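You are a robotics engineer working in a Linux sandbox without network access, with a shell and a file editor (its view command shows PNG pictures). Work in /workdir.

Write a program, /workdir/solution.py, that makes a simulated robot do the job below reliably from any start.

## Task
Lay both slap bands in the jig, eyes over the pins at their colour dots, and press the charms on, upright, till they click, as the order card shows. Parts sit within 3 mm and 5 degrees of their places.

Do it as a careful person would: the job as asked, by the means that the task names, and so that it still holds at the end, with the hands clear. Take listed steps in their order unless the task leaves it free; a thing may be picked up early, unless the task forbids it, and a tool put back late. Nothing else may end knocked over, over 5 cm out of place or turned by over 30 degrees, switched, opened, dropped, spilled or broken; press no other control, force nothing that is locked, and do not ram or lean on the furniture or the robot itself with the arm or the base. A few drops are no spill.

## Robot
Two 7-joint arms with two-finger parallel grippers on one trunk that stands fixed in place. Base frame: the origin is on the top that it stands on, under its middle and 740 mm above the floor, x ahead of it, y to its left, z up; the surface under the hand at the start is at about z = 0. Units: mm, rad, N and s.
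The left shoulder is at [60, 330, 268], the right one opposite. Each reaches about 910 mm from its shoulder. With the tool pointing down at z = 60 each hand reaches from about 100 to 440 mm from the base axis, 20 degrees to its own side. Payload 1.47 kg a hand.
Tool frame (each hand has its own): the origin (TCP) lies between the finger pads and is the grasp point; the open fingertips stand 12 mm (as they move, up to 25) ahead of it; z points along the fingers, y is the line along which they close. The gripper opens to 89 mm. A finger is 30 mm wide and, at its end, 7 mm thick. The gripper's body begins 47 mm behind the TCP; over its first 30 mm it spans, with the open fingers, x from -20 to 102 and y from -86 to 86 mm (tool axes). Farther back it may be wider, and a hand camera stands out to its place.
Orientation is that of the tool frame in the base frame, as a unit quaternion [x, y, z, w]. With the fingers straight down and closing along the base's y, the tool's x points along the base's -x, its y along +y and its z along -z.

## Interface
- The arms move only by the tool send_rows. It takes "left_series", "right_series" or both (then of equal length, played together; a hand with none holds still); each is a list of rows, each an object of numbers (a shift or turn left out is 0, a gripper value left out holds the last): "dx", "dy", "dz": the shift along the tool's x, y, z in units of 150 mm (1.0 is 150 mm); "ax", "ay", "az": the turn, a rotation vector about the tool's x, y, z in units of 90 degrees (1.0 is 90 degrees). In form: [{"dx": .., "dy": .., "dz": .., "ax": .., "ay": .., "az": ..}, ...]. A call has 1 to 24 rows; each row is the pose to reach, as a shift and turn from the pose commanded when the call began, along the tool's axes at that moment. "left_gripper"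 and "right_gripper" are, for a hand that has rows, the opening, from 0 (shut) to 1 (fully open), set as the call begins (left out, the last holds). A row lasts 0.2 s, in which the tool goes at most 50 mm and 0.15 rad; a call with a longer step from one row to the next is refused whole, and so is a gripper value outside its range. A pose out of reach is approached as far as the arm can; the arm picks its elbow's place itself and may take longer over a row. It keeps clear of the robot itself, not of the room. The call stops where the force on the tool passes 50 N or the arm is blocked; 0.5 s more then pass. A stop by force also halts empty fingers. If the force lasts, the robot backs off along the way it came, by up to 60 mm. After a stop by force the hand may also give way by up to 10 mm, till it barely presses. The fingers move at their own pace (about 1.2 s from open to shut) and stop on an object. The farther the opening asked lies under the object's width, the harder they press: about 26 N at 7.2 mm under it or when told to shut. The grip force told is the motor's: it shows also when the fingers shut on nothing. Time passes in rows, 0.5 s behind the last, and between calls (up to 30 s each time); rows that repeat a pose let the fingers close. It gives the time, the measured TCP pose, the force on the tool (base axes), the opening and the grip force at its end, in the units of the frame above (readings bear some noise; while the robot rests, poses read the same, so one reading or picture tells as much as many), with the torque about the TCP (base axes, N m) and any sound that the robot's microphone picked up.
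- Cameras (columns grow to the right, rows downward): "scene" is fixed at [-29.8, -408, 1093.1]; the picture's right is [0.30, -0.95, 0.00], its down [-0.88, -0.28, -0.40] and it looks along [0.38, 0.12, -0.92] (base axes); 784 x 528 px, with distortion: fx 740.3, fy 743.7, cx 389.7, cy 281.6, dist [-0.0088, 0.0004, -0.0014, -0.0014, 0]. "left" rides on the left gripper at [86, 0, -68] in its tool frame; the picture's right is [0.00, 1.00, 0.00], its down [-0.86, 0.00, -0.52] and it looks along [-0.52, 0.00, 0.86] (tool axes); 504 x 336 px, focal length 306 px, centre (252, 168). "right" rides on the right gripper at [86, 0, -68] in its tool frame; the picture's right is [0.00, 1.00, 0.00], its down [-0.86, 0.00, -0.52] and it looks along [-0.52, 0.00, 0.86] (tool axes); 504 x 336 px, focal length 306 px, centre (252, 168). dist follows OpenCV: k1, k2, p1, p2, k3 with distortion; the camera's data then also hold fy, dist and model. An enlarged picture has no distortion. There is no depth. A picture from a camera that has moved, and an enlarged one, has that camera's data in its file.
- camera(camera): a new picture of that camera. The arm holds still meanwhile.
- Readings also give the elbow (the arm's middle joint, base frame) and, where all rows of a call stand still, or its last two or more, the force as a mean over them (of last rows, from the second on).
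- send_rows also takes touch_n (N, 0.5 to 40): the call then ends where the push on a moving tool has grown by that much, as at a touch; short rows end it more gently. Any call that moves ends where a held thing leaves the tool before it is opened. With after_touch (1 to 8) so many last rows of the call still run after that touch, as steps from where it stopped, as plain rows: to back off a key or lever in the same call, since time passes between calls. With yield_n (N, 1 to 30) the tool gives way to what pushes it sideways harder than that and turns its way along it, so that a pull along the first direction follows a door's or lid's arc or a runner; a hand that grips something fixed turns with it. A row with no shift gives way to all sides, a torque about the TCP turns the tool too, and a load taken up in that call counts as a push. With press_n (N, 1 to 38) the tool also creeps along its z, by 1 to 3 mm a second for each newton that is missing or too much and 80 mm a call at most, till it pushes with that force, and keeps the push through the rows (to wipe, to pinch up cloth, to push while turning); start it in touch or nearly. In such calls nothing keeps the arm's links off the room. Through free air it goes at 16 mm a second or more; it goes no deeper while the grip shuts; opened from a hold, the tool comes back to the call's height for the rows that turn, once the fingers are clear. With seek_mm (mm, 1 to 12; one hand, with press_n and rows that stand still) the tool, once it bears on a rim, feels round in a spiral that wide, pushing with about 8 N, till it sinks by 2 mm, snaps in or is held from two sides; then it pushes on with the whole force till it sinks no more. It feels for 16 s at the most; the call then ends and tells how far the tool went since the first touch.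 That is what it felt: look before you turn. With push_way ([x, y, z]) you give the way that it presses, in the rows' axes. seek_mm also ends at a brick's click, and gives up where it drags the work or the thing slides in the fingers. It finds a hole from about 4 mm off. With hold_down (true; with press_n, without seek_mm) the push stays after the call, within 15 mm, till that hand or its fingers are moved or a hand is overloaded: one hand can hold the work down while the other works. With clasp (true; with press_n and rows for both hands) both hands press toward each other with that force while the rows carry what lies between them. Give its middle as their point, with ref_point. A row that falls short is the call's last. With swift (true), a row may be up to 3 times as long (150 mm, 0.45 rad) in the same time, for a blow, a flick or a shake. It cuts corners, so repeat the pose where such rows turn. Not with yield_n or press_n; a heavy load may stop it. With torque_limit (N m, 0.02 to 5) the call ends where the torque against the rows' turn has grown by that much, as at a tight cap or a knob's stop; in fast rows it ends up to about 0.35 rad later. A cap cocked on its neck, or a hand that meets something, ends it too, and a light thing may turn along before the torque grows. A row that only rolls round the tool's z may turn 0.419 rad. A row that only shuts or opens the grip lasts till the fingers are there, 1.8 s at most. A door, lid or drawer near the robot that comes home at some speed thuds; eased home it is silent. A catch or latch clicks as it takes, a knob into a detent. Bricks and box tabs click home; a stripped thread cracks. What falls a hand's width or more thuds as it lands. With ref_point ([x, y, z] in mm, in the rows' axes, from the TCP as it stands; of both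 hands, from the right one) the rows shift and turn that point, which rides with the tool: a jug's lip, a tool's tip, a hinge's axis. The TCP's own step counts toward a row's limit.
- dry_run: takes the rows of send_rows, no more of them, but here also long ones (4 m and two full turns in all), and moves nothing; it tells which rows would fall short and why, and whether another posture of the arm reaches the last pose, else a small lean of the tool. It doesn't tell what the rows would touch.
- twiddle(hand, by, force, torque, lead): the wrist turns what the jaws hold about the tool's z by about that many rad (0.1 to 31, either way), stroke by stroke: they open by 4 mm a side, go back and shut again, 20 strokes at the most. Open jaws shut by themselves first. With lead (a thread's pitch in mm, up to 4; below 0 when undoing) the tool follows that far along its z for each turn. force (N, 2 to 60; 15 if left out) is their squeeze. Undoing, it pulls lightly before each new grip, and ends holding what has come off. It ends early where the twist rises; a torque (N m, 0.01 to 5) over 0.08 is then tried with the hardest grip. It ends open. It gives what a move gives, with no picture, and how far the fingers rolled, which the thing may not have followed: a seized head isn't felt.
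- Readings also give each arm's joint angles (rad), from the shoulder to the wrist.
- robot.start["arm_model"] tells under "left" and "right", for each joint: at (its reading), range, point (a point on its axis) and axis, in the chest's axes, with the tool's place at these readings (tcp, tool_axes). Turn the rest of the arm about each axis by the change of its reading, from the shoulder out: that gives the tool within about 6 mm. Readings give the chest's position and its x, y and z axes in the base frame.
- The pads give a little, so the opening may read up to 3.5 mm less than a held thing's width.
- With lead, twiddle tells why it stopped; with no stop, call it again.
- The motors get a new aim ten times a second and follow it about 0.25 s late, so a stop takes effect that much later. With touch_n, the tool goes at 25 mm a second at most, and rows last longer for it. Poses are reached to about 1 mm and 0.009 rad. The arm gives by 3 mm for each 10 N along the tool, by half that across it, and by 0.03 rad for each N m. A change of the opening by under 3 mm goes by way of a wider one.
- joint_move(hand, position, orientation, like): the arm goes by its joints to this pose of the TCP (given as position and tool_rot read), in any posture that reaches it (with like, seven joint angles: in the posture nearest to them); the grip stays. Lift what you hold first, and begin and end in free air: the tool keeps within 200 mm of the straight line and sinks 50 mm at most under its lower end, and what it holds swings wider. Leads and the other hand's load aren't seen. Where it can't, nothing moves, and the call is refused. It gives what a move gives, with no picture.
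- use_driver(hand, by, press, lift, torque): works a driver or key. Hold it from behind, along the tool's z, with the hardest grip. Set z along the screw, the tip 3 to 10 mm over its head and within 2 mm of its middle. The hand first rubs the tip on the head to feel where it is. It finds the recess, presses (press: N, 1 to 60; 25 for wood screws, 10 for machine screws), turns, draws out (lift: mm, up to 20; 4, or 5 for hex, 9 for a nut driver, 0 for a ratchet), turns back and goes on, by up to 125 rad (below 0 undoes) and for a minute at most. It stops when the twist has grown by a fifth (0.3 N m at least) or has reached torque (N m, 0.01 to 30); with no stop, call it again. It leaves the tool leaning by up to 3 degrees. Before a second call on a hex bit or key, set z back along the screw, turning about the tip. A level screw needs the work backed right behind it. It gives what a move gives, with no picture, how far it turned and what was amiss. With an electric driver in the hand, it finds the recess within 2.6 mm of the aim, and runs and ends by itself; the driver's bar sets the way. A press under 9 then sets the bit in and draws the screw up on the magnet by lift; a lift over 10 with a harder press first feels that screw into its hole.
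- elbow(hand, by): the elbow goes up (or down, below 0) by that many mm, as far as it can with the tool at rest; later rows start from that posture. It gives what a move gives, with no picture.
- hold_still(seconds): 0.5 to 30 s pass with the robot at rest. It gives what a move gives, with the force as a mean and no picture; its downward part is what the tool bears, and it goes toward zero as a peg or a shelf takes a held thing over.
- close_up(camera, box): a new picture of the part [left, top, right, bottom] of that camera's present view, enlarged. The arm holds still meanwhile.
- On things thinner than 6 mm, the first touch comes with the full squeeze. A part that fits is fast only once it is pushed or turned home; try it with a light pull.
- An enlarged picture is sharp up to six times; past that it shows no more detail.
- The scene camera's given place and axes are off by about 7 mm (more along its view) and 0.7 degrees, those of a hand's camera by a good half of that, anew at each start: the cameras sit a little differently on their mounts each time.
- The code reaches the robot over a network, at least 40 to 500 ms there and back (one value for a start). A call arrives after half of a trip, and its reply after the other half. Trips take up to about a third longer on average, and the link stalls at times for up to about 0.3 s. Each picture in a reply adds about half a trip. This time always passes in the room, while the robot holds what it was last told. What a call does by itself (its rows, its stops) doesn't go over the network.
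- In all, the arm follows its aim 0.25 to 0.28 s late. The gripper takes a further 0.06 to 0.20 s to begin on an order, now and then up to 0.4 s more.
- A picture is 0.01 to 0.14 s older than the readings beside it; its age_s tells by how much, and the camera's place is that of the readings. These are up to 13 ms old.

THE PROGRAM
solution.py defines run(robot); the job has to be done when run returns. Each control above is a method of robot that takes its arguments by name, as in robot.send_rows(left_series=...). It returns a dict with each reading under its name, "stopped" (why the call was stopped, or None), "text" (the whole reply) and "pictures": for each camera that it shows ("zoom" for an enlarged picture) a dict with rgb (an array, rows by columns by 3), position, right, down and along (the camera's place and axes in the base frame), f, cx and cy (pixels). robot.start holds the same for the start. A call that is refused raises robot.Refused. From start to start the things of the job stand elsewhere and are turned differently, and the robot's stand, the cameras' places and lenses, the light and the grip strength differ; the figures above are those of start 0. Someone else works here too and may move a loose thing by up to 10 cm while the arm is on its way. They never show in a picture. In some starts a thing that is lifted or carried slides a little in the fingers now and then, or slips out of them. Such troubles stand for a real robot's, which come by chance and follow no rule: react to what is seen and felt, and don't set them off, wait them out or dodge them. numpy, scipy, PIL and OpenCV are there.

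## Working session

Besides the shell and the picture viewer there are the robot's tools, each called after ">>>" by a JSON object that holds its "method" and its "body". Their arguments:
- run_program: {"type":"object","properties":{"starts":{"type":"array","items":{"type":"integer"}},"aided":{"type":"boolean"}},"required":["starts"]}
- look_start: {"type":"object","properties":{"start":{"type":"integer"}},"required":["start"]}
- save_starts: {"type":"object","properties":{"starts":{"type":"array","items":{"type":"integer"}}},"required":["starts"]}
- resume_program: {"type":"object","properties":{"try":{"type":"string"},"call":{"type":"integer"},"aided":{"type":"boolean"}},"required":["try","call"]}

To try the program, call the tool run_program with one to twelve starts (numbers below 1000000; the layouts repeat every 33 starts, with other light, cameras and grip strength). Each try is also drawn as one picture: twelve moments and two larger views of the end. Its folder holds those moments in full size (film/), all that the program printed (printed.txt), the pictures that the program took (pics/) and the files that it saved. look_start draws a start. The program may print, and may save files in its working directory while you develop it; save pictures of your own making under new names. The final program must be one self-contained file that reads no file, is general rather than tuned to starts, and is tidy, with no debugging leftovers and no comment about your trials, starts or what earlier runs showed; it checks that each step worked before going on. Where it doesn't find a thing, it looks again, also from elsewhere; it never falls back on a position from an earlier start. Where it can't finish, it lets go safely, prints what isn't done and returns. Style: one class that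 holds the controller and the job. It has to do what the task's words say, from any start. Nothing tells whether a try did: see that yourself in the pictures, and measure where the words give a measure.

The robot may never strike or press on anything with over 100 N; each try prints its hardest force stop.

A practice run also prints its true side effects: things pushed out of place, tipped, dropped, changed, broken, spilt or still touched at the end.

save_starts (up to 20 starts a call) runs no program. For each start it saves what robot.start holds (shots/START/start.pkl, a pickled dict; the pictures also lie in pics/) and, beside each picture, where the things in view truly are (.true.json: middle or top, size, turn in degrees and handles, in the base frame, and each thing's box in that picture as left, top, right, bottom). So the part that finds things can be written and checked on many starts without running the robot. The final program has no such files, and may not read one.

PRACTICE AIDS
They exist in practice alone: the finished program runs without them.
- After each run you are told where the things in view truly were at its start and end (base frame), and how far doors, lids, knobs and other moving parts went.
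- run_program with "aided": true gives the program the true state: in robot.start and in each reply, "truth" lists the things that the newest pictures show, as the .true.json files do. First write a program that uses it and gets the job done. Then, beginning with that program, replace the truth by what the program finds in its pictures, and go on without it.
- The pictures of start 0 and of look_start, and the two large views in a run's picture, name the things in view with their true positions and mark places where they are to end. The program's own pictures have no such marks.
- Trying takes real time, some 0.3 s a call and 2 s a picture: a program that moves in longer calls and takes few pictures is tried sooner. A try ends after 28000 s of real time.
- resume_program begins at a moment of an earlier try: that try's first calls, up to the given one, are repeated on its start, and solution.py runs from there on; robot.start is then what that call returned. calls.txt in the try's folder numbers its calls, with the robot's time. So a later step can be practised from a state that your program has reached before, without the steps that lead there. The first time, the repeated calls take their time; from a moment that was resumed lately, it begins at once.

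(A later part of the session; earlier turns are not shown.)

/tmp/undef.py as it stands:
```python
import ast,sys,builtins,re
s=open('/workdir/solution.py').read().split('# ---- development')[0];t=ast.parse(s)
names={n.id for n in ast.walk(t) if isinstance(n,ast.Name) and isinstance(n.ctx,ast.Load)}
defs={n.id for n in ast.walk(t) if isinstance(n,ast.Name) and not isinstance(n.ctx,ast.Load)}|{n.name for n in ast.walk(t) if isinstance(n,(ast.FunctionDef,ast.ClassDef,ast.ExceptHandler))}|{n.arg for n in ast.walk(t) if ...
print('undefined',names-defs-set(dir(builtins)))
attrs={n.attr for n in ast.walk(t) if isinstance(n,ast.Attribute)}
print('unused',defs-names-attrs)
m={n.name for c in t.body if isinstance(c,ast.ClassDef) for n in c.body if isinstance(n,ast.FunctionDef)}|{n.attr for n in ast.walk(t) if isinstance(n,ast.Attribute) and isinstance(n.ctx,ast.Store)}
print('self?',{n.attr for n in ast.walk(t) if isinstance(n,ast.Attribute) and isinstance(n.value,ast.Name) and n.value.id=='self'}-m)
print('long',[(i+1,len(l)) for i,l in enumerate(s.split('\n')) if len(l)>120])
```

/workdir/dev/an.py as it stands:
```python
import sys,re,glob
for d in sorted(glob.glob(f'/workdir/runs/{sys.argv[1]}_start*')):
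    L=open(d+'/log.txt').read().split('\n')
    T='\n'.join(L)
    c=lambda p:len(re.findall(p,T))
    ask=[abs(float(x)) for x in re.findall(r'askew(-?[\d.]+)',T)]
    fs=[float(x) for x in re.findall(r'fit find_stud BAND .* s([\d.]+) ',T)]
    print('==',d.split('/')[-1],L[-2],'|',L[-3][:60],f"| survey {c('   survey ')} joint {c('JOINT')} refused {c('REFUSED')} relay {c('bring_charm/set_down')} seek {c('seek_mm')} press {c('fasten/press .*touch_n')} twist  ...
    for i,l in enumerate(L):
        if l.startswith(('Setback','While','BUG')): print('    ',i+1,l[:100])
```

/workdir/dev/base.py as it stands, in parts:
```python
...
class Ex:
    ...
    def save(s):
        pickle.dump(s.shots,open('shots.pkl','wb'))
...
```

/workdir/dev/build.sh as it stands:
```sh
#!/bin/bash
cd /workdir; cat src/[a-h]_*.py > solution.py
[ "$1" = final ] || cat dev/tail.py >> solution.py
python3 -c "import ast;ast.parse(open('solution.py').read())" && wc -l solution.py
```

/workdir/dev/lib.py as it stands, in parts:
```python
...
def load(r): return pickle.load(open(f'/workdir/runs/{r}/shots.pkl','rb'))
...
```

```bash
cd /workdir; dev/build.sh; python3 /tmp/undef.py; cp solution.py /tmp/sol027.py; df -h . | tail -1; du -sh runs; awk 'length>120' src/*.py | wc -l
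```

```text
2001 solution.py
undefined set()
unused {None, '_', '__init__'}
self? set()
long []
/dev/vda        252G  5.3G   76G   7% /
3.6G	runs
0
```

>>> {"method": "run_program", "body": {"starts": [137,138,140,141,143,145,147,149,152,155,158,161]}}

```text
start 137: the program ran to its end; ended at 622 s after 571 calls; force stops 0; side effects: none; picture: runs/027_start137/film.png
truly, at the start (base frame, mm): band jig middle [303.0, -150.0, 14.0], turned -90.0 degrees; slap band middle [119.0, 20.0, 18.0], turned -93.0 degrees; slap band middle [175.0, -382.0, 18.0], turned -86.0 degrees; heart charm middle [242.0, -575.0, 5.0], turned -6.0 degrees; letter a charm middle [548.0, -506.0, 5.0], turned -152.0 degrees; letter m charm middle [487.0, 211.0, 5.0], turned -86.0 degrees; letter a charm middle [303.0, -517.0, 12.0], turned 162.0 degrees; letter n charm middle [449.0, -4.0, 5.0], turned -170.0 degrees; heart charm middle [504.0, -395.0, 5.0], turned 62.0 degrees; star charm middle [293.0, 157.0, 12.0], turned -50.0 degrees; letter b charm middle [237.0, -642.0, 5.0], turned 91.0 degrees; letter r charm middle [437.0, 103.0, 5.0], turned 26.0 degrees; letter a charm middle [293.0, -439.0, 12.0], turned -119.0 degrees; letter v charm middle [314.0, 212.0, 12.0], turned -68.0 degrees; letter o charm middle [310.0, -384.0, 12.0], turned -43.0 degrees; star charm middle [214.0, 28.0, 5.0], turned 17.0 degrees
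truly, at the end (base frame, mm): band jig middle [303.0, -150.0, 14.0], turned -90.0 degrees; slap band middle [339.0, -150.0, 22.0], turned -90.0 degrees; slap band middle [267.0, -150.0, 22.0], turned -90.0 degrees; heart charm middle [339.0, -242.0, 28.0], turned -90.0 degrees; letter m charm middle [339.0, -158.0, 28.0], turned -91.0 degrees; letter a charm middle [339.0, -130.0, 28.0], turned -89.0 degrees; letter m charm middle [339.0, -102.0, 28.0], turned -91.0 degrees; letter a charm middle [267.0, -158.0, 28.0], turned -89.0 degrees; letter n charm middle [339.0, -214.0, 28.0], turned 89.0 degrees; heart charm middle [339.0, -74.0, 28.0], turned -89.0 degrees; star charm middle [267.0, -242.0, 28.0], turned -90.0 degrees; letter b charm middle [267.0, -102.0, 28.0], turned -90.0 degrees; letter r charm middle [267.0, -130.0, 28.0], turned -90.0 degrees; letter a charm middle [339.0, -186.0, 28.0], turned -90.0 degrees; letter v charm middle [267.0, -186.0, 28.0], turned -90.0 degrees; letter o charm middle [267.0, -214.0, 28.0], turned 90.0 degrees

Both bands are laid and all charms are on.
real 753 sim 622.1

start 138: the program ran to its end; ended at 763 s after 666 calls; force stops 0; side effects: none; picture: runs/027_start138/film.png
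truly, at the start (base frame, mm): band jig middle [340.0, 250.0, 14.0], turned 180.0 degrees; slap band middle [184.0, 514.0, 18.0], turned -73.0 degrees; slap band middle [112.0, 1.0, 18.0], turned -88.0 degrees; heart charm middle [383.0, -243.0, 5.0], turned -124.0 degrees; letter m charm middle [398.0, 589.0, 12.0], turned 34.0 degrees; letter a charm middle [518.0, -84.0, 5.0], turned -60.0 degrees; letter m charm middle [514.0, 597.0, 5.0], turned 31.0 degrees; letter a charm middle [291.0, -108.0, 10.0], turned -43.0 degrees; letter n charm middle [481.0, 378.0, 5.0], turned 173.0 degrees; heart charm middle [379.0, 1.0, 12.0], turned -56.0 degrees; star charm middle [320.0, 439.0, 12.0], turned -63.0 degrees; letter b charm middle [326.0, -152.0, 12.0], turned -129.0 degrees; letter r charm middle [458.0, 460.0, 5.0], turned 80.0 degrees; letter a charm middle [310.0, -50.0, 12.0], turned -30.0 degrees; letter v charm middle [307.0, 500.0, 12.0], turned -53.0 degrees; letter o charm middle [291.0, -3.0, 10.0], turned -81.0 degrees
truly, at the end (base frame, mm): band jig middle [340.0, 250.0, 14.0], turned 180.0 degrees; slap band middle [340.0, 214.0, 22.0], turned 180.0 degrees; slap band middle [341.0, 286.0, 22.0], turned 180.0 degrees; heart charm middle [248.0, 214.0, 28.0], turned 179.0 degrees; letter m charm middle [332.0, 214.0, 28.0], turned 180.0 degrees; letter a charm middle [304.0, 214.0, 28.0], turned 180.0 degrees; letter m charm middle [388.0, 213.0, 28.0], turned 179.0 degrees; letter a charm middle [360.0, 214.0, 28.0], turned 179.0 degrees; letter n charm middle [276.0, 214.0, 28.0], turned 179.0 degrees; heart charm middle [416.0, 213.0, 28.0], turned 179.0 degrees; star charm middle [417.0, 285.0, 28.0], turned -108.0 degrees; letter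 b charm middle [389.0, 285.0, 28.0], turned 180.0 degrees; letter r charm middle [361.0, 286.0, 28.0], turned 180.0 degrees; letter a charm middle [333.0, 286.0, 28.0], turned -180.0 degrees; letter v charm middle [305.0, 286.0, 28.0], turned -180.0 degrees; letter o charm middle [277.0, 286.0, 28.0], turned -2.0 degrees
Setback: the thing slipped out of the fingers
Both bands are laid and all charms are on.
real 884 sim 762.7

start 140: the program ran to its end; ended at 900 s after 627 calls; force stops 0; side effects: none; picture: runs/027_start140/film.png
truly, at the start (base frame, mm): band jig middle [303.0, 226.0, 14.0], turned -179.0 degrees; slap band middle [172.0, 459.0, 18.0], turned -83.0 degrees; slap band middle [141.0, -15.0, 18.0], turned -72.0 degrees; heart charm middle [544.0, -184.0, 5.0], turned 9.0 degrees; letter m charm middle [366.0, 674.0, 12.0], turned -180.0 degrees; letter a charm middle [522.0, -11.0, 5.0], turned 38.0 degrees; letter m charm middle [435.0, 577.0, 5.0], turned 98.0 degrees; letter a charm middle [355.0, -151.0, 12.0], turned -151.0 degrees; letter n charm middle [441.0, 376.0, 5.0], turned -50.0 degrees; heart charm middle [442.0, -7.0, 5.0], turned -125.0 degrees; letter b charm middle [225.0, -155.0, 5.0], turned -178.0 degrees; letter r charm middle [449.0, 486.0, 5.0], turned -145.0 degrees; letter a charm middle [282.0, -34.0, 5.0], turned 45.0 degrees; letter v charm middle [326.0, 602.0, 12.0], turned -64.0 degrees; letter o charm middle [307.0, 34.0, 12.0], turned 172.0 degrees; star charm middle [327.0, 478.0, 12.0], turned -153.0 degrees
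truly, at the end (base frame, mm): band jig middle [303.0, 226.0, 14.0], turned -179.0 degrees; slap band middle [304.0, 191.0, 22.0], turned -179.0 degrees; slap band middle [303.0, 262.0, 22.0], turned -179.0 degrees; heart charm middle [380.0, 191.0, 28.0], turned 180.0 degrees; letter m charm middle [352.0, 191.0, 28.0], turned -179.0 degrees; letter a charm middle [268.0, 190.0, 28.0], turned -179.0 degrees; letter m charm middle [296.0, 190.0, 28.0], turned -179.0 degrees; letter a charm middle [324.0, 191.0, 28.0], turned 180.0 degrees; letter n charm middle [240.0, 190.0, 28.0], turned -179.0 degrees; heart charm middle [212.0, 190.0, 28.0], turned -178.0 degrees; star charm middle [379.0, 262.0, 28.0], turned -36.0 degrees; letter b charm middle [351.0, 262.0, 28.0], turned -179.0 degrees; letter r charm middle [323.0, 262.0, 28.0], turned -179.0 degrees; letter a charm middle [295.0, 262.0, 28.0], turned -178.0 degrees; letter v charm middle [267.0, 261.0, 28.0], turned 180.0 degrees; letter o charm middle [239.0, 261.0, 28.0], turned 180.0 degrees

Both bands are laid and all charms are on.
real 927 sim 900.1

start 141: the program ran to its end; ended at 737 s after 623 calls; force stops 0; side effects: none; picture: runs/027_start141/film.png
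truly, at the start (base frame, mm): band jig middle [303.0, -150.0, 14.0], turned -90.0 degrees; slap band middle [214.0, 166.0, 18.0], turned -87.0 degrees; slap band middle [225.0, -472.0, 18.0], turned -93.0 degrees; heart charm middle [310.0, -581.0, 5.0], turned 81.0 degrees; letter m charm middle [535.0, 252.0, 5.0], turned 144.0 degrees; letter a charm middle [469.0, -535.0, 12.0], turned -1.0 degrees; letter m charm middle [357.0, 207.0, 12.0], turned -130.0 degrees; letter a charm middle [297.0, -496.0, 5.0], turned -110.0 degrees; letter n charm middle [485.0, -62.0, 5.0], turned -70.0 degrees; heart charm middle [492.0, -415.0, 12.0], turned 66.0 degrees; star charm middle [310.0, 141.0, 12.0], turned -87.0 degrees; letter b charm middle [447.0, -600.0, 9.0], turned 40.0 degrees; letter r charm middle [520.0, 77.0, 5.0], turned 46.0 degrees; letter a charm middle [421.0, -471.0, 12.0], turned -57.0 degrees; letter v charm middle [303.0, 208.0, 12.0], turned -64.0 degrees; letter o charm middle [412.0, -420.0, 12.0], turned -35.0 degrees
truly, at the end (base frame, mm): band jig middle [303.0, -150.0, 14.0], turned -90.0 degrees; slap band middle [340.0, -150.0, 22.0], turned -90.0 degrees; slap band middle [267.0, -150.0, 22.0], turned -90.0 degrees; heart charm middle [340.0, -242.0, 28.0], turned -90.0 degrees; letter m charm middle [340.0, -158.0, 28.0], turned -89.0 degrees; letter a charm middle [267.0, -158.0, 28.0], turned -89.0 degrees; letter m charm middle [340.0, -102.0, 28.0], turned -90.0 degrees; letter a charm middle [340.0, -130.0, 28.0], turned -90.0 degrees; letter n charm middle [340.0, -214.0, 28.0], turned -90.0 degrees; heart charm middle [340.0, -74.0, 28.0], turned -90.0 degrees; star charm middle [267.0, -242.0, 28.0], turned -162.0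 degrees; letter b charm middle [267.0, -102.0, 28.0], turned -90.0 degrees; letter r charm middle [267.0, -130.0, 28.0], turned -89.0 degrees; letter a charm middle [340.0, -186.0, 28.0], turned -89.0 degrees; letter v charm middle [267.0, -186.0, 28.0], turned -91.0 degrees; letter o charm middle [267.0, -214.0, 28.0], turned 88.0 degrees
Setback: the thing is not in the fingers
Both bands are laid and all charms are on.
real 865 sim 737.1

start 143: the program ran to its end; ended at 632 s after 548 calls; force stops 0; side effects: none; picture: runs/027_start143/film.png
truly, at the start (base frame, mm): band jig middle [303.0, -250.0, 14.0], turned -90.0 degrees; slap band middle [146.0, -23.0, 18.0], turned -110.0 degrees; slap band middle [134.0, -531.0, 18.0], turned -110.0 degrees; heart charm middle [455.0, -719.0, 5.0], turned 61.0 degrees; letter m charm middle [577.0, 70.0, 5.0], turned 154.0 degrees; letter a charm middle [362.0, -608.0, 12.0], turned -32.0 degrees; letter m charm middle [507.0, 55.0, 5.0], turned 76.0 degrees; letter a charm middle [285.0, -594.0, 12.0], turned 17.0 degrees; letter n charm middle [442.0, -109.0, 5.0], turned 94.0 degrees; heart charm middle [432.0, -377.0, 5.0], turned -132.0 degrees; star charm middle [312.0, 52.0, 12.0], turned 30.0 degrees; letter b charm middle [292.0, -646.0, 12.0], turned -25.0 degrees; letter r charm middle [512.0, 97.0, 5.0], turned 94.0 degrees; letter a charm middle [300.0, -522.0, 12.0], turned -173.0 degrees; letter v charm middle [345.0, 137.0, 12.0], turned -178.0 degrees; letter o charm middle [252.0, -477.0, 5.0], turned 148.0 degrees
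truly, at the end (base frame, mm): band jig middle [303.0, -250.0, 14.0], turned -90.0 degrees; slap band middle [339.0, -250.0, 22.0], turned -90.0 degrees; slap band middle [267.0, -250.0, 22.0], turned -90.0 degrees; heart charm middle [339.0, -342.0, 28.0], turned -90.0 degrees; letter m charm middle [577.0, 70.0, 5.0], turned 154.0 degrees; letter a charm middle [267.0, -258.0, 28.0], turned -89.0 degrees; letter m charm middle [339.0, -258.0, 28.0], turned -90.0 degrees; letter a charm middle [339.0, -286.0, 28.0], turned -90.0 degrees; letter n charm middle [339.0, -314.0, 28.0], turned 90.0 degrees; heart charm middle [340.0, -174.0, 28.0], turned -89.0 degrees; star charm middle [267.0, -174.0, 28.0], turned -18.0 degrees; letter b charm middle [267.0, -202.0, 28.0], turned -90.0 degrees; letter r charm middle [267.0, -230.0, 28.0], turned -89.0 degrees; letter a charm middle [340.0, -230.0, 28.0], turned -91.0 degrees; letter v charm middle [267.0, -286.0, 28.0], turned -89.0 degrees; letter o charm middle [267.0, -314.0, 28.0], turned -91.0 degrees
its stud
Setback: no hand can take this charm to its stud
Setback: no hand can take this charm to its stud
Setback: no hand can take this charm to its stud
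Setback: no hand can take this charm to its stud
Setback: no hand can take this charm to its stud
Setback: no hand can take this charm to its stud
Setback: no hand can take this charm to its stud
Setback: no hand can take this charm to its stud
Not done: charm 2 of band 1
real 729 sim 632.0

start 145: the program ran to its end; ended at 1045 s after 799 calls; force stops 0; side effects: none; picture: runs/027_start145/film.png
truly, at the start (base frame, mm): band jig middle [289.0, 278.0, 14.0], turned 173.0 degrees; slap band middle [153.0, 518.0, 18.0], turned -81.0 degrees; slap band middle [110.0, 2.0, 18.0], turned -74.0 degrees; heart charm middle [406.0, -197.0, 10.0], turned 48.0 degrees; letter m charm middle [483.0, 743.0, 5.0], turned 173.0 degrees; letter a charm middle [476.0, -92.0, 5.0], turned -149.0 degrees; letter m charm middle [493.0, 521.0, 5.0], turned -30.0 degrees; letter a charm middle [282.0, -104.0, 10.0], turned 131.0 degrees; letter n charm middle [454.0, 464.0, 5.0], turned -63.0 degrees; heart charm middle [400.0, -21.0, 12.0], turned 90.0 degrees; star charm middle [349.0, 546.0, 12.0], turned 86.0 degrees; letter b charm middle [296.0, -204.0, 10.0], turned -87.0 degrees; letter r charm middle [445.0, 508.0, 5.0], turned 159.0 degrees; letter a charm middle [316.0, -75.0, 12.0], turned -67.0 degrees; letter v charm middle [291.0, 733.0, 5.0], turned 144.0 degrees; letter o charm middle [349.0, -28.0, 12.0], turned 145.0 degrees
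truly, at the end (base frame, mm): band jig middle [285.0, 276.0, 14.0], turned 175.0 degrees; slap band middle [282.0, 240.0, 22.0], turned 175.0 degrees; slap band middle [288.0, 312.0, 22.0], turned 175.0 degrees; heart charm middle [357.0, 233.0, 28.0], turned 176.0 degrees; letter m charm middle [330.0, 236.0, 28.0], turned 175.0 degrees; letter a charm middle [302.0, 238.0, 28.0], turned 175.0 degrees; letter m charm middle [274.0, 241.0, 28.0], turned 175.0 degrees; letter a charm middle [280.0, 313.0, 28.0], turned 175.0 degrees; letter n charm middle [218.0, 246.0, 28.0], turned 175.0 degrees; heart charm middle [190.0, 248.0, 28.0], turned 175.0 degrees; star charm middle [364.0, 305.0, 28.0], turned 31.0 degrees; letter b charm middle [336.0, 307.0, 28.0], turned 175.0 degrees; letter r charm middle [308.0, 310.0, 28.0], turned 176.0 degrees; letter a charm middle [246.0, 243.0, 28.0], turned 174.0 degrees; letter v charm middle [252.0, 315.0, 28.0], turned 174.0 degrees; letter o charm middle [224.0, 318.0, 28.0], turned 170.0 degrees
Setback: the thing slipped out of the fingers
Setback: the thing slipped out of the fingers
Both bands are laid and all charms are on.
real 1127 sim 1045.4

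start 147: the program ran to its end; ended at 933 s after 630 calls; force stops 0; side effects: none; picture: runs/027_start147/film.png
truly, at the start (base frame, mm): band jig middle [302.0, 220.0, 14.0], turned -163.0 degrees; slap band middle [213.0, 502.0, 18.0], turned -95.0 degrees; slap band middle [168.0, -48.0, 18.0], turned -113.0 degrees; heart charm middle [506.0, -226.0, 5.0], turned 159.0 degrees; letter m charm middle [304.0, 662.0, 5.0], turned 175.0 degrees; letter a charm middle [440.0, -79.0, 5.0], turned -144.0 degrees; letter m charm middle [407.0, 533.0, 12.0], turned -2.0 degrees; letter a charm middle [345.0, -102.0, 12.0], turned -61.0 degrees; letter n charm middle [475.0, 376.0, 5.0], turned 28.0 degrees; heart charm middle [377.0, 8.0, 12.0], turned -45.0 degrees; star charm middle [325.0, 500.0, 12.0], turned -59.0 degrees; letter b charm middle [259.0, -276.0, 5.0], turned 40.0 degrees; letter r charm middle [479.0, 477.0, 5.0], turned 115.0 degrees; letter a charm middle [334.0, -53.0, 12.0], turned -57.0 degrees; letter v charm middle [289.0, 569.0, 9.0], turned 118.0 degrees; letter o charm middle [284.0, -34.0, 5.0], turned 134.0 degrees
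truly, at the end (base frame, mm): band jig middle [302.0, 220.0, 14.0], turned -163.0 degrees; slap band middle [313.0, 186.0, 22.0], turned -163.0 degrees; slap band middle [292.0, 254.0, 22.0], turned -163.0 degrees; heart charm middle [225.0, 160.0, 28.0], turned -162.0 degrees; letter m charm middle [359.0, 200.0, 28.0], turned -163.0 degrees; letter a charm middle [284.0, 252.0, 28.0], turned -164.0 degrees; letter m charm middle [305.0, 184.0, 28.0], turned -163.0 degrees; letter a charm middle [278.0, 176.0, 28.0], turned -165.0 degrees; letter n charm middle [252.0, 168.0, 28.0], turned 16.0 degrees; heart charm middle [386.0, 208.0, 28.0], turned -164.0 degrees; star charm middle [203.0, 228.0, 28.0], turned -163.0 degrees; letter b charm middle [338.0, 268.0, 28.0], turned -163.0 degrees; letter r charm middle [311.0, 260.0, 28.0], turned -163.0 degrees; letter a charm middle [332.0, 192.0, 28.0], turned -164.0 degrees; letter v charm middle [257.0, 244.0, 28.0], turned -164.0 degrees; letter o charm middle [230.0, 236.0, 28.0], turned 18.0 degrees
Setback: the thing is not in the fingers
Setback: the thing slipped out of the fingers
Both bands are laid and all charms are on.
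real 963 sim 932.4

start 149: the program ran to its end; ended at 776 s after 621 calls; force stops 0; side effects: none; picture: runs/027_start149/film.png
truly, at the start (base frame, mm): band jig middle [329.0, 234.0, 14.0], turned 1.0 degrees; slap band middle [115.0, 508.0, 18.0], turned -75.0 degrees; slap band middle [124.0, -22.0, 18.0], turned -83.0 degrees; heart charm middle [496.0, -212.0, 5.0], turned -158.0 degrees; letter m charm middle [491.0, 658.0, 5.0], turned 43.0 degrees; letter a charm middle [379.0, -166.0, 12.0], turned -140.0 degrees; letter m charm middle [459.0, 586.0, 5.0], turned 107.0 degrees; letter a charm middle [235.0, -109.0, 5.0], turned -67.0 degrees; letter n charm middle [455.0, 494.0, 5.0], turned -30.0 degrees; heart charm middle [434.0, 14.0, 5.0], turned -5.0 degrees; star charm middle [301.0, 518.0, 12.0], turned -59.0 degrees; letter b charm middle [468.0, -100.0, 5.0], turned -132.0 degrees; letter r charm middle [401.0, 621.0, 9.0], turned 171.0 degrees; letter a charm middle [301.0, -80.0, 12.0], turned 56.0 degrees; letter v charm middle [221.0, 640.0, 5.0], turned -150.0 degrees; letter o charm middle [309.0, 7.0, 12.0], turned -86.0 degrees
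truly, at the end (base frame, mm): band jig middle [329.0, 234.0, 14.0], turned 1.0 degrees; slap band middle [328.0, 271.0, 22.0], turned 1.0 degrees; slap band middle [330.0, 198.0, 22.0], turned 1.0 degrees; heart charm middle [420.0, 272.0, 28.0], turned 1.0 degrees; letter m charm middle [336.0, 271.0, 28.0], turned 1.0 degrees; letter a charm middle [364.0, 271.0, 28.0], turned 1.0 degrees; letter m charm middle [280.0, 270.0, 28.0], turned 1.0 degrees; letter a charm middle [308.0, 270.0, 28.0], turned 1.0 degrees; letter n charm middle [392.0, 272.0, 28.0], turned -179.0 degrees; heart charm middle [252.0, 269.0, 28.0], turned 3.0 degrees; star charm middle [422.0, 200.0, 28.0], turned -143.0 degrees; letter r charm middle [310.0, 198.0, 28.0], turned 1.0 degrees; letter a charm middle [338.0, 199.0, 28.0], turned 1.0 degrees; letter v charm middle [366.0, 199.0, 28.0], turned 1.0 degrees; letter o charm middle [394.0, 199.0, 28.0], turned 1.0 degrees; bead dish middle [308.0, 816.0, 20.0], turned -90.0 degrees

Both bands are laid and all charms are on.
real 843 sim 776.4

start 152: the program ran to its end; ended at 702 s after 607 calls; force stops 0; side effects: none; picture: runs/027_start152/film.png
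truly, at the start (base frame, mm): band jig middle [278.0, -119.0, 14.0], turned 168.0 degrees; slap band middle [133.0, 149.0, 18.0], turned -91.0 degrees; slap band middle [175.0, -436.0, 18.0], turned -85.0 degrees; heart charm middle [551.0, -568.0, 5.0], turned -19.0 degrees; letter m charm middle [261.0, 324.0, 5.0], turned 56.0 degrees; letter a charm middle [443.0, -517.0, 5.0], turned -164.0 degrees; letter m charm middle [540.0, 220.0, 5.0], turned 22.0 degrees; letter a charm middle [317.0, -419.0, 12.0], turned -73.0 degrees; letter n charm middle [385.0, 38.0, 12.0], turned 40.0 degrees; heart charm middle [435.0, -386.0, 5.0], turned -11.0 degrees; star charm middle [312.0, 135.0, 12.0], turned -62.0 degrees; letter b charm middle [390.0, -608.0, 5.0], turned -60.0 degrees; letter r charm middle [491.0, 31.0, 5.0], turned 123.0 degrees; letter a charm middle [317.0, -369.0, 12.0], turned -70.0 degrees; letter v charm middle [316.0, 187.0, 12.0], turned -68.0 degrees; letter o charm middle [330.0, -303.0, 12.0], turned -90.0 degrees
truly, at the end (base frame, mm): band jig middle [272.0, -125.0, 14.0], turned 167.0 degrees; slap band middle [263.0, -160.0, 22.0], turned 167.0 degrees; slap band middle [281.0, -90.0, 22.0], turned 167.0 degrees; heart charm middle [174.0, -139.0, 28.0], turned 167.0 degrees; letter m charm middle [256.0, -158.0, 28.0], turned 167.0 degrees; letter a charm middle [273.0, -88.0, 28.0], turned 167.0 degrees; letter m charm middle [310.0, -171.0, 28.0], turned 167.0 degrees; letter a charm middle [228.0, -152.0, 28.0], turned 166.0 degrees; letter n charm middle [201.0, -146.0, 28.0], turned -13.0 degrees; heart charm middle [337.0, -177.0, 28.0], turned 166.0 degrees; star charm middle [191.0, -69.0, 28.0], turned -49.0 degrees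; letter b charm middle [328.0, -100.0, 28.0], turned 167.0 degrees; letter r charm middle [300.0, -94.0, 28.0], turned 167.0 degrees; letter a charm middle [283.0, -164.0, 28.0], turned 166.0 degrees; letter v charm middle [246.0, -81.0, 28.0], turned 167.0 degrees; letter o charm middle [219.0, -75.0, 28.0], turned -12.0 degrees
Setback: the thing is not in the fingers
Setback: the band is not seen in its place
Both bands are laid and all charms are on.
real 845 sim 701.9

start 155: the program ran to its end; ended at 942 s after 668 calls; force stops 0; side effects: none; picture: runs/027_start155/film.png
truly, at the start (base frame, mm): band jig middle [303.0, -250.0, 14.0], turned -90.0 degrees; slap band middle [102.0, 20.0, 18.0], turned -79.0 degrees; slap band middle [152.0, -519.0, 18.0], turned -122.0 degrees; heart charm middle [367.0, -662.0, 12.0], turned 144.0 degrees; letter m charm middle [522.0, 172.0, 5.0], turned 122.0 degrees; letter a charm middle [408.0, -587.0, 12.0], turned -94.0 degrees; letter m charm middle [378.0, 124.0, 12.0], turned 96.0 degrees; letter a charm middle [282.0, -605.0, 5.0], turned -126.0 degrees; letter n charm middle [438.0, -118.0, 5.0], turned 175.0 degrees; heart charm middle [443.0, -449.0, 5.0], turned -60.0 degrees; star charm middle [310.0, 60.0, 12.0], turned -58.0 degrees; letter b charm middle [240.0, -653.0, 5.0], turned -91.0 degrees; letter r charm middle [447.0, 90.0, 5.0], turned 129.0 degrees; letter a charm middle [341.0, -545.0, 12.0], turned -68.0 degrees; letter v charm middle [310.0, 112.0, 12.0], turned -64.0 degrees; letter o charm middle [314.0, -491.0, 12.0], turned 19.0 degrees
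truly, at the end (base frame, mm): band jig middle [303.0, -250.0, 14.0], turned -90.0 degrees; slap band middle [339.0, -250.0, 22.0], turned -90.0 degrees; slap band middle [266.0, -249.0, 22.0], turned -90.0 degrees; heart charm middle [339.0, -342.0, 28.0], turned -90.0 degrees; letter m charm middle [339.0, -202.0, 28.0], turned -90.0 degrees; letter a charm middle [339.0, -230.0, 28.0], turned -89.0 degrees; letter m charm middle [339.0, -258.0, 28.0], turned -90.0 degrees; letter a charm middle [266.0, -257.0, 28.0], turned -90.0 degrees; letter n charm middle [339.0, -314.0, 28.0], turned 90.0 degrees; heart charm middle [340.0, -174.0, 28.0], turned -91.0 degrees; star charm middle [267.0, -173.0, 28.0], turned -90.0 degrees; letter b charm middle [267.0, -201.0, 28.0], turned -90.0 degrees; letter r charm middle [266.0, -229.0, 28.0], turned -90.0 degrees; letter a charm middle [339.0, -286.0, 28.0], turned -90.0 degrees; letter v charm middle [266.0, -285.0, 28.0], turned -91.0 degrees; letter o charm middle [266.0, -313.0, 28.0], turned 91.0 degrees

Both bands are laid and all charms are on.
real 965 sim 942.3

start 158: the program ran to its end; ended at 784 s after 649 calls; force stops 0; side effects: none; picture: runs/027_start158/film.png
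truly, at the start (base frame, mm): band jig middle [315.0, 259.0, 14.0], turned 17.0 degrees; slap band middle [156.0, 526.0, 18.0], turned -79.0 degrees; heart charm middle [429.0, -170.0, 9.0], turned 144.0 degrees; letter m charm middle [504.0, 573.0, 5.0], turned 101.0 degrees; letter a charm middle [403.0, -126.0, 12.0], turned 141.0 degrees; letter m charm middle [410.0, 611.0, 12.0], turned 92.0 degrees; letter a charm middle [348.0, -140.0, 12.0], turned -119.0 degrees; letter n charm middle [524.0, 443.0, 5.0], turned 14.0 degrees; heart charm middle [507.0, 36.0, 5.0], turned 49.0 degrees; star charm middle [296.0, 554.0, 12.0], turned 5.0 degrees; letter r charm middle [377.0, 548.0, 12.0], turned -50.0 degrees; letter a charm middle [319.0, -44.0, 12.0], turned 34.0 degrees; letter v charm middle [295.0, 625.0, 9.0], turned -3.0 degrees; letter o charm middle [345.0, -1.0, 12.0], turned -6.0 degrees; star charm middle [318.0, 503.0, 12.0], turned -106.0 degrees; letter e charm middle [394.0, 37.0, 12.0], turned -54.0 degrees
truly, at the end (base frame, mm): band jig middle [315.0, 259.0, 14.0], turned 17.0 degrees; slap band middle [305.0, 294.0, 22.0], turned 17.0 degrees; slap band middle [325.0, 225.0, 22.0], turned 17.0 degrees; heart charm middle [393.0, 320.0, 28.0], turned 16.0 degrees; letter m charm middle [312.0, 296.0, 28.0], turned 17.0 degrees; letter a charm middle [285.0, 288.0, 28.0], turned 16.0 degrees; letter m charm middle [259.0, 280.0, 28.0], turned 17.0 degrees; letter a charm middle [339.0, 304.0, 28.0], turned 17.0 degrees; letter n charm middle [366.0, 312.0, 28.0], turned 17.0 degrees; heart charm middle [232.0, 272.0, 28.0], turned 16.0 degrees; star charm middle [413.0, 251.0, 28.0], turned -56.0 degrees; letter b charm middle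 [279.0, 211.0, 28.0], turned 17.0 degrees; letter r charm middle [306.0, 219.0, 28.0], turned 17.0 degrees; letter a charm middle [333.0, 227.0, 28.0], turned 17.0 degrees; letter v charm middle [359.0, 235.0, 28.0], turned 17.0 degrees; letter o charm middle [386.0, 243.0, 28.0], turned 18.0 degrees

Both bands are laid and all charms are on.
real 890 sim 783.8

start 161: the program ran to its end; ended at 653 s after 643 calls; force stops 0; side effects: none; picture: runs/027_start161/film.png
truly, at the start (base frame, mm): band jig middle [266.0, -176.0, 14.0], turned 0.0 degrees; slap band middle [135.0, 57.0, 18.0], turned -105.0 degrees; slap band middle [147.0, -536.0, 18.0], turned -89.0 degrees; heart charm middle [458.0, -608.0, 5.0], turned 1.0 degrees; letter m charm middle [408.0, 198.0, 5.0], turned -60.0 degrees; letter a charm middle [397.0, -633.0, 12.0], turned 16.0 degrees; letter m charm middle [502.0, 76.0, 5.0], turned -65.0 degrees; letter a charm middle [327.0, -630.0, 12.0], turned -89.0 degrees; letter n charm middle [453.0, -147.0, 5.0], turned 95.0 degrees; heart charm middle [469.0, -508.0, 5.0], turned 28.0 degrees; star charm middle [317.0, 42.0, 12.0], turned -56.0 degrees; letter b charm middle [349.0, -667.0, 12.0], turned 50.0 degrees; letter r charm middle [436.0, 60.0, 5.0], turned -86.0 degrees; letter a charm middle [293.0, -555.0, 12.0], turned 143.0 degrees; letter v charm middle [293.0, 90.0, 12.0], turned 154.0 degrees; letter o charm middle [319.0, -507.0, 12.0], turned -46.0 degrees
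truly, at the end (base frame, mm): band jig middle [266.0, -176.0, 14.0], turned 0.0 degrees; slap band middle [266.0, -139.0, 22.0], turned 0.0 degrees; slap band middle [266.0, -211.0, 22.0], turned 0.0 degrees; heart charm middle [358.0, -139.0, 28.0], turned 0.0 degrees; letter m charm middle [218.0, -139.0, 28.0], turned 0.0 degrees; letter a charm middle [274.0, -211.0, 28.0], turned 1.0 degrees; letter m charm middle [274.0, -139.0, 28.0], turned 0.0 degrees; letter a charm middle [302.0, -139.0, 28.0], turned 2.0 degrees; letter n charm middle [330.0, -139.0, 28.0], turned 0.0 degrees; heart charm middle [190.0, -140.0, 28.0], turned -1.0 degrees; star charm middle [317.0, 42.0, 12.0], turned -56.0 degrees; letter b charm middle [218.0, -211.0, 28.0], turned 0.0 degrees; letter r charm middle [246.0, -211.0, 28.0], turned 1.0 degrees; letter a charm middle [246.0, -139.0, 28.0], turned 0.0 degrees; letter v charm middle [302.0, -211.0, 28.0], turned 2.0 degrees; letter o charm middle [330.0, -211.0, 28.0], turned -1.0 degrees
Setback: no way to the next pose
Setback: no way to the next pose
Setback: no way to the next pose
Setback: no way to the next pose
Setback: no way to the next pose
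Setback: no way to the next pose
Setback: no way to the next pose
Setback: no way to the next pose
Setback: no way to the next pose
Setback: no way to the next pose
Setback: no way to the next pose
Setback: no way to the next pose
Not done: charm 1 of band 2, charm 7 of band 2
real 784 sim 653.2
```

```bash
cd /workdir; python3 dev/an.py 027 | grep -v "no hand can\|no way"; n=$(grep -n "Setback" runs/027_start143/log.txt | head -1 | cut -d: -f1); sed -n "$((n-12)),$((n+6))p" runs/027_start143/log.txt | cut -c1-200; grep -n "Setback\|plan_charm d1" runs/027_start143/log.txt | cut -c1-170
```

```text
== 027_start137 real 753 sim 622.1 | Both bands are laid and all charms are on. | survey 2 joint 3 refused 0 relay 0 seek 8 press 0 twist 1 bandtry 2 chkF 0 pop 0 minstud 0.77
== 027_start138 real 884 sim 762.7 | Both bands are laid and all charms are on. | survey 2 joint 7 refused 0 relay 2 seek 3 press 1 twist 0 bandtry 4 chkF 0 pop 0 minstud 0.74
     700 Setback: the thing slipped out of the fingers
== 027_start140 real 927 sim 900.1 | Both bands are laid and all charms are on. | survey 2 joint 10 refused 0 relay 2 seek 6 press 2 twist 1 bandtry 2 chkF 0 pop 0 minstud 0.68
== 027_start141 real 865 sim 737.1 | Both bands are laid and all charms are on. | survey 2 joint 1 refused 0 relay 1 seek 6 press 3 twist 0 bandtry 4 chkF 0 pop 0 minstud 0.8
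     540 Setback: the thing is not in the fingers
== 027_start143 real 729 sim 632.0 | Not done: charm 2 of band 1 | survey 2 joint 3 refused 0 relay 0 seek 6 press 2 twist 1 bandtry 2 chkF 0 pop 0 minstud 0.75
== 027_start145 real 1127 sim 1045.4 | Both bands are laid and all charms are on. | survey 2 joint 14 refused 0 relay 7 seek 4 press 1 twist 1 bandtry 5 chkF 0 pop 0 minstud 0.55
     494 Setback: the thing slipped out of the fingers
     858 Setback: the thing slipped out of the fingers
== 027_start147 real 963 sim 932.4 | Both bands are laid and all charms are on. | survey 2 joint 6 refused 0 relay 1 seek 10 press 1 twist 1 bandtry 3 chkF 0 pop 0 minstud 0.69
     278 Setback: the thing is not in the fingers
     694 Setback: the thing slipped out of the fingers
== 027_start149 real 843 sim 776.4 | Both bands are laid and all charms are on. | survey 2 joint 6 refused 1 relay 1 seek 6 press 2 twist 1 bandtry 3 chkF 0 pop 0 minstud 0.73
== 027_start152 real 845 sim 701.9 | Both bands are laid and all charms are on. | survey 2 joint 4 refused 0 relay 0 seek 8 press 1 twist 2 bandtry 2 chkF 0 pop 0 minstud 0.05
     297 Setback: the thing is not in the fingers
     683 Setback: the band is not seen in its place
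== 027_start155 real 965 sim 942.3 | Both bands are laid and all charms are on. | survey 2 joint 7 refused 0 relay 1 seek 7 press 1 twist 3 bandtry 6 chkF 0 pop 0 minstud 0.76
== 027_start158 real 890 sim 783.8 | Both bands are laid and all charms are on. | survey 2 joint 6 refused 0 relay 4 seek 5 press 1 twist 0 bandtry 3 chkF 0 pop 0 minstud 0.72
== 027_start161 real 784 sim 653.2 | Not done: charm 1 of band 2, charm 7 of band 2 | survey 2 joint 16 refused 0 relay 2 seek 6 press 1 twist 0 bandtry 4 chkF 0 pop 0 minstud 0.71
#495 t571.0 hover/travel R3 [266.6, -229.7, 98.9] F[0.7, 0.0, -0.4] w31.9 {'gripper': 0.36} 
#496 pic fasten/find_stud right [0, 0, 504, 336]
   fit find_stud BAND 267.2 -249.8 23.0 y-89.95 t0.0 d[-0.1  0.4 -0. ] s0.92 [1.0, 0.8, 0.0, 0.0, 0.0, 0.0, 0.0, 0.0, 0.0]
#497 pic fasten/measure_on_stud right [198, 140, 324, 224]
   refit 267.1 -230.3 33.5 y-89.39 t0.4 d[ 0.5 -0.   0.5] s0.93 like0.96 [1.0, 1.0, 1.0, 0.7]
   refit 267.1 -230.3 33.5 y-89.35 t0.4 d[ 0.5 -0.1  0.5] s0.93 like0.96 [1.0, 1.0, 1.0, 0.7]
   refit 267.1 -230.3 33.5 y-89.44 t0.4 d[0.5 0.1 0.5] s0.92 like0.96 [1.0, 1.0, 1.0, 0.7]
   refit 267.1 -230.3 33.5 y-89.30 t0.4 d[ 0.4 -0.2  0.5] s0.93 like0.96 [1.0, 1.0, 1.0, 0.7]
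   refit 267.1 -230.3 33.5 y-89.48 t0.4 d[0.5 0.2 0.5] s0.93 like0.96 [1.0, 1.0, 1.0, 0.7]
   refit 267.1 -230.3 33.5 y-89.26 t0.4 d[ 0.4 -0.3  0.5] s0.93 like0.96 [1.0, 1.0, 1.0, 0.7]
   refit 267.1 -230.3 33.5 y-89.53 t0.4 d[0.4 0.3 0.5] s0.93 like0.96 [1.0, 1.0, 1.0, 0.7]
   measure_on_stud slot9 d6 askew0.69 off[0.4 0.2] clickedTrue cpu0.2
Setback: no hand can take this charm to its stud
Setback: no hand can take this charm to its stud
Setback: no hand can take this charm to its stud
Setback: no hand can take this charm to its stud
Setback: no hand can take this charm to its stud
Setback: no hand can take this charm to its stud
   plan_charm d0 right p0 cost0.8 slot6 451.4 -725.1 30.3 y-118.39 t0.0 > 339.0 -335.8 51.4 y90.06 t0.0 cpu0.0
559:   plan_charm d1 right p0 cost0.0 slot3 506.9 54.6 29.5 y75.59 t0.0 > 338.5 -257.3 51.4 y-89.94 t0.0 cpu0.0
564:   plan_charm d1 right p0 cost0.0 slot3 506.9 54.2 28.4 y75.91 t0.0 > 338.5 -257.3 51.4 y-89.94 t0.0 cpu0.0
673:Setback: no hand can take this charm to its stud
674:Setback: no hand can take this charm to its stud
675:Setback: no hand can take this charm to its stud
676:Setback: no hand can take this charm to its stud
677:Setback: no hand can take this charm to its stud
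678:Setback: no hand can take this charm to its stud
848:Setback: no hand can take this charm to its stud
849:Setback: no hand can take this charm to its stud
850:Setback: no hand can take this charm to its stud
851:Setback: no hand can take this charm to its stud
852:Setback: no hand can take this charm to its stud
853:Setback: no hand can take this charm to its stud
```

```bash
cd /workdir; n=$(grep -n "Setback" runs/027_start161/log.txt | head -1 | cut -d: -f1); sed -n "$((n-14)),$((n+22))p" runs/027_start161/log.txt | cut -c1-330; grep -n "Setback\|plan_charm d4" runs/027_start161/log.txt | cut -c1-170
```

```text
   plan_charm d4 left p0 cost152.7 RELAY 325.7 -12.4 32.7 y-31.41 t0.0 > 249.1 -48.3 28.6 y-63.43 t0.0 cpu0.1
#226 t210.6 use/park R20 [122.4, -692.0, 301.3] F[-0.2, 0.3, 0.6] w88.7  
#227 t211.6 use/park R2 [107.7, -717.6, 298.4] F[0.4, 1.1, 0.0] w88.7  
#229 t214.4 hover/travel L11 [326.1, -12.9, 101.5] F[0.3, -0.2, -0.3] w32.0 {'gripper': 0.36} 
#230 pic bring_charm/measure_charm left [171, 113, 339, 225]
   charm 4 320.1 -7.9 16.9 y-25.02 t0.0 s0.993 k1.063 [-0.02 -0.03]
   plan_charm d4 right p1 cost2.4 slot7 320.1 -8.0 35.4 y31.98 t0.0 > 189.7 -211.3 51.4 y-15.15 t0.0 cpu0.0
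#232 t220.2 use/park L20 [112.8, 705.7, 293.9] F[-0.3, -0.1, -0.8] w32.0  
#233 t220.9 use/park L1 [109.1, 719.3, 297.2] F[0.3, -0.1, 0.2] w32.0  
#235 t223.2 travel/take_posture R8 [296.1, -496.3, 220.6] F[-0.4, 0.3, -0.2] w88.7  
#236 t229.1 JOINT hover/travel/take_posture right like[-0.0, -0.3, -0.5, 2.4, 3.0, -0.9, -2.6] got[0.2, -0.1, -0.8, 2.2, 3.0, -1.1, -2.7] 
#237 dry travel/reachable ['right hand would fall short: row 13, 14, 15, 16 (row 13: joint 1 at its end (1 is at the shoulder); short by 15.0 mm and 0.052 rad; another posture of the arm reaches the last pose)']
#238 dry travel/reachable ['right hand would fall short: row 15, 16, 17, 18 (row 15: joint 1 at its end (1 is at the shoulder); short by 15.0 mm and 0.052 rad; another posture of the arm reaches the last pose)']
#239 dry travel/reachable ['right hand would fall short: row 13, 14, 15, 16, 17, 18 (row 13: joint 1 at its end (1 is at the shoulder); short by 15.0 mm and 0.052 rad; another posture of the arm reaches the last pose)']
Setback: no way to the next pose
   plan_charm d4 right p1 cost2.2 slot7 320.1 -8.0 35.4 y-25.02 t0.0 > 189.7 -211.3 51.4 y-0.15 t0.0 cpu0.1
#240 dry travel/reachable ['right hand would fall short: row 13, 14, 15, 16 (row 13: joint 1 at its end (1 is at the shoulder); short by 15.0 mm and 0.017 rad; another posture of the arm reaches the last pose)']
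#241 dry travel/reachable ['right hand would fall short: row 15, 16, 17, 18 (row 15: joint 1 at its end (1 is at the shoulder); short by 15.0 mm and 0.017 rad; another posture of the arm reaches the last pose)']
#242 dry travel/reachable ['right hand would fall short: row 13, 14, 15, 16, 17, 18 (row 13: joint 1 at its end (1 is at the shoulder); short by 15.0 mm and 0.017 rad; another posture of the arm reaches the last pose)']
#244 t230.5 travel/take_posture R2 [297.0, -496.1, 220.0] F[0.0, -0.6, 0.6] w88.7  
#245 t232.4 JOINT hover/travel/take_posture right like[-0.0, -0.3, -0.5, 2.4, 3.0, -0.9, -1.6] got[0.1, -0.1, -0.7, 2.2, 3.1, -1.1, -1.7] 
#246 dry travel/reachable ['right hand would fall short: row 13, 14, 15, 16 (row 13: joint 1 at its end (1 is at the shoulder); short by 16.0 mm and 0.052 rad; another posture of the arm reaches the last pose)']
#247 dry travel/reachable ['right hand would fall short: row 15, 16, 17, 18 (row 15: joint 1 at its end (1 is at the shoulder); short by 16.0 mm and 0.052 rad; another posture of the arm reaches the last pose)']
#248 dry travel/reachable ['right hand would fall short: row 13, 14, 15, 16, 17, 18 (row 13: joint 1 at its end (1 is at the shoulder); short by 15.0 mm and 0.052 rad; another posture of the arm reaches the last pose)']
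Setback: no way to the next pose
   plan_charm d4 right p1 cost2.5 slot7 320.1 -8.0 35.4 y4.98 t0.0 > 189.7 -211.3 51.4 y29.85 t0.0 cpu0.1
#249 dry travel/reachable ['right hand would fall short: row 15, 16, 17, 18, 19 (row 15: joint 1 at its end (1 is at the shoulder); short by 4.0 mm and 0.017 rad; another posture of the arm reaches the last pose)']
#250 dry travel/reachable ['right hand would fall short: row 17, 18, 19, 20, 21 (row 17: joint 1 at its end (1 is at the shoulder); short by 4.0 mm and 0.017 rad; another posture of the arm reaches the last pose)']
#251 dry travel/reachable ['right hand would fall short: row 15, 16, 17, 18, 19, 20, 21 (row 15: joint 1 at its end (1 is at the shoulder); short by 3.0 mm and 0.017 rad; another posture of the arm reaches the last pose)']
#253 t234.0 travel/take_posture R2 [297.1, -496.2, 220.9] F[0.3, -0.1, 0.5] w88.7  
#254 t235.4 JOINT hover/travel/take_posture right like[-0.0, -0.3, -0.5, 2.4, 3.0, -0.9, -2.1] got[0.2, -0.1, -0.7, 2.2, 3.1, -1.1, -2.2] 
#255 dry travel/reachable ['right hand would fall short: row 13, 14, 15, 16 (row 13: joint 1 at its end (1 is at the shoulder); short by 16.0 mm and 0.052 rad; another posture of the arm reaches the last pose)']
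#256 dry travel/reachable ['right hand would fall short: row 15, 16, 17, 18 (row 15: joint 1 at its end (1 is at the shoulder); short by 16.0 mm and 0.052 rad; another posture of the arm reaches the last pose)']
#257 dry travel/reachable ['right hand would fall short: row 13, 14, 15, 16, 17, 18 (row 13: joint 1 at its end (1 is at the shoulder); short by 15.0 mm and 0.052 rad; another posture of the arm reaches the last pose)']
Setback: no way to the next pose
   plan_charm d4 right p1 cost2.5 slot7 320.1 -8.0 35.4 y-55.02 t0.0 > 189.7 -211.3 51.4 y-30.15 t0.0 cpu0.1
#258 dry travel/reachable ['right hand would fall short: row 13, 14, 15, 16 (row 13: joint 1 at its end (1 is at the shoulder); short by 16.0 mm and 0.017 rad; another posture of the arm reaches the last pose)']
257:   plan_charm d4 left p0 cost152.7 RELAY 325.7 -12.4 32.7 y-31.41 t0.0 > 249.1 -48.3 28.6 y-63.43 t0.0 cpu0.1
263:   plan_charm d4 right p1 cost2.4 slot7 320.1 -8.0 35.4 y31.98 t0.0 > 189.7 -211.3 51.4 y-15.15 t0.0 cpu0.0
271:Setback: no way to the next pose
272:   plan_charm d4 right p1 cost2.2 slot7 320.1 -8.0 35.4 y-25.02 t0.0 > 189.7 -211.3 51.4 y-0.15 t0.0 cpu0.1
281:Setback: no way to the next pose
282:   plan_charm d4 right p1 cost2.5 slot7 320.1 -8.0 35.4 y4.98 t0.0 > 189.7 -211.3 51.4 y29.85 t0.0 cpu0.1
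291:Setback: no way to the next pose
292:   plan_charm d4 right p1 cost2.5 slot7 320.1 -8.0 35.4 y-55.02 t0.0 > 189.7 -211.3 51.4 y-30.15 t0.0 cpu0.1
301:Setback: no way to the next pose
302:   plan_charm d4 right p1 cost2.2 slot7 320.1 -8.0 35.4 y-97.02 t0.0 > 189.7 -211.3 51.4 y-0.15 t0.0 cpu0.0
311:Setback: no way to the next pose
312:   plan_charm d4 right p1 cost2.5 slot7 320.1 -8.0 35.4 y-127.02 t0.0 > 189.7 -211.3 51.4 y-30.15 t0.0 cpu0.0
321:Setback: no way to the next pose
854:   plan_charm d4 right p1 cost2.2 slot7 320.1 -8.0 35.4 y-169.02 t0.0 > 189.7 -211.1 51.4 y-0.11 t0.0 cpu0.0
860:Setback: no way to the next pose
861:   plan_charm d4 right p1 cost2.2 slot7 320.1 -8.0 35.4 y118.98 t0.0 > 189.7 -211.1 51.4 y-0.11 t0.0 cpu0.0
870:Setback: no way to the next pose
871:   plan_charm d4 right p0 cost0.0 RELAY 320.1 -8.0 35.4 y60.00 t0.0 > 246.0 -42.0 28.3 y57.14 t0.0 cpu0.1
877:   plan_charm d4 right p0 cost0.0 RELAY 320.5 -8.7 35.4 y60.00 t0.0 > 246.0 -42.0 28.3 y57.14 t0.0 cpu0.1
885:   plan_charm d4 right p1 cost1.8 slot7 245.6 -42.1 28.4 y29.45 t0.0 > 189.7 -211.1 51.4 y-15.11 t0.0 cpu0.0
891:Setback: no way to the next pose
892:   plan_charm d4 right p1 cost1.6 slot7 245.6 -42.1 28.4 y-27.55 t0.0 > 189.7 -211.1 51.4 y-0.11 t0.0 cpu0.0
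901:Setback: no way to the next pose
902:   plan_charm d4 right p1 cost1.6 slot7 245.6 -42.1 28.4 y-99.55 t0.0 > 189.7 -211.1 51.4 y-0.11 t0.0 cpu0.0
911:Setback: no way to the next pose
912:   plan_charm d4 right p1 cost1.6 slot7 245.6 -42.1 28.4 y-171.55 t0.0 > 189.7 -211.1 51.4 y-0.11 t0.0 cpu0.0
921:Setback: no way to the next pose
```

```bash
cd /tmp; cat > m10.py <<'E'
import pickle,glob,numpy as np
from scipy.spatial.transform import Rotation as R
st=pickle.load(open('/workdir/runs/027_start161/rec.pkl','rb'))[2]
for h in ('left','right'): print(h,np.round(st['arm_model'][h]['range'],2).tolist(),st['arm_model'][h]['point'][0])
rows=[]
for p in sorted(glob.glob('/workdir/runs/02[567]_*/rec.pkl')):
    f=open(p,'rb'); st=pickle.load(f)[2]
    base={h:np.array(st['arm_model'][h]['point'][0][:2]) for h in('left','right')}
    while True:
        try: e=pickle.load(f)
        except EOFError: break
        if e[0]=='send_rows' and not isinstance(e[2],str):
            for h,s in(('left',1),('right',-1)):
                if h+'_series' in e[1]:
                    r=e[2];q=r[h+'_joint angles'];M=R.from_quat(r[h+'_tool_rot']).as_matrix();P=np.array(r[h+'_position'])
                    sp=P[:2]-247*M[:2,2]-base[h]
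                    rows.append((s,np.hypot(*sp),np.arctan2(sp[1],sp[0]),P[2],*q))
np.save('/tmp/joints.npy',rows)
E
python3 m10.py; python3 -c "
import numpy as np
A=np.load('/tmp/joints.npy')
np.set_printoptions(suppress=True,linewidth=150)
for s in (1,-1):
  for p in (1,-1):
    B=A[(A[:,0]==s)&(A[:,8]*p>1.57)]
    if len(B)==0: continue
    d=B[:,4]+s*B[:,2]
    print(s,p,len(B),'bearing',np.degrees([B[:,2].min(),B[:,2].max()]).round(),'j1',B[:,4].min(),B[:,4].max(),'j1+s*b',np.percentile(d,[0,10,50,90,100]).round(2))
    for lo,hi in((120,200),(200,260),(260,330),(330,430)):
        m=(B[:,1]>lo)&(B[:,1]<hi)&(B[:,3]<130)
        if m.any(): print('    ',lo,hi,m.sum(),np.percentile(d[m],[0,50,100]).round(2))
  B=A[(A[:,0]==s)&(abs(A[:,8])<1.57)];d=B[:,4]+s*B[:,2];print(s,0,np.degrees([B[:,2].min(),B[:,2].max()]).round(),B[:,4].min(),B[:,4].max(),np.percentile(d,[0,10,50,90,100]).round(2))
"
```

```text
left [[-3.05, 3.05], [-2.02, 2.06], [-3.05, 3.05], [-0.05, 3.16], [-3.05, 3.05], [-1.66, 3.11], [-3.05, 3.05]] [60.0, 330.0, 0.0]
right [[-3.05, 3.05], [-2.02, 2.06], [-3.05, 3.05], [-0.05, 3.16], [-3.05, 3.05], [-1.66, 3.11], [-3.05, 3.05]] [60.0, -330.0, 0.0]
1 1 173 bearing [-55.  73.] j1 -0.274 3.077 j1+s*b [0.61 1.22 1.76 2.27 2.38]
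     120 200 85 [0.77 1.68 1.77]
     200 260 7 [0.61 1.76 1.81]
     260 330 35 [1.93 2.17 2.38]
     330 430 32 [2.14 2.27 2.38]
1 -1 107 bearing [-39.  64.] j1 -3.0 -0.787 j1+s*b [-2.39 -2.23 -1.3  -0.9  -0.48]
     120 200 58 [-1.5  -1.16 -0.85]
     200 260 22 [-1.96 -1.88 -0.48]
     260 330 12 [-2.25 -2.22 -1.8 ]
     330 430 8 [-2.39 -2.37 -2.2 ]
1 0 [-96.  89.] -2.595 2.943 [-2.76 -0.75 -0.16  0.67  2.86]
-1 1 357 bearing [-74.  54.] j1 -0.255 3.067 j1+s*b [0.37 0.79 1.75 2.19 2.47]
     120 200 115 [0.49 1.04 1.77]
     200 260 85 [0.37 1.81 2.05]
     260 330 82 [1.74 2.1  2.27]
     330 430 34 [2.07 2.24 2.47]
-1 -1 177 bearing [-40.  42.] j1 -2.96 -0.501 j1+s*b [-2.53 -2.33 -1.61 -1.13 -0.71]
     120 200 52 [-1.77 -1.32 -0.85]
     200 260 53 [-2.1  -1.57 -0.71]
     260 330 37 [-2.33 -2.24 -1.69]
     330 430 21 [-2.53 -2.49 -2.17]
-1 0 [-149.  177.] -2.796 2.74 [-2.88 -0.86 -0.27  0.51  2.92]
```

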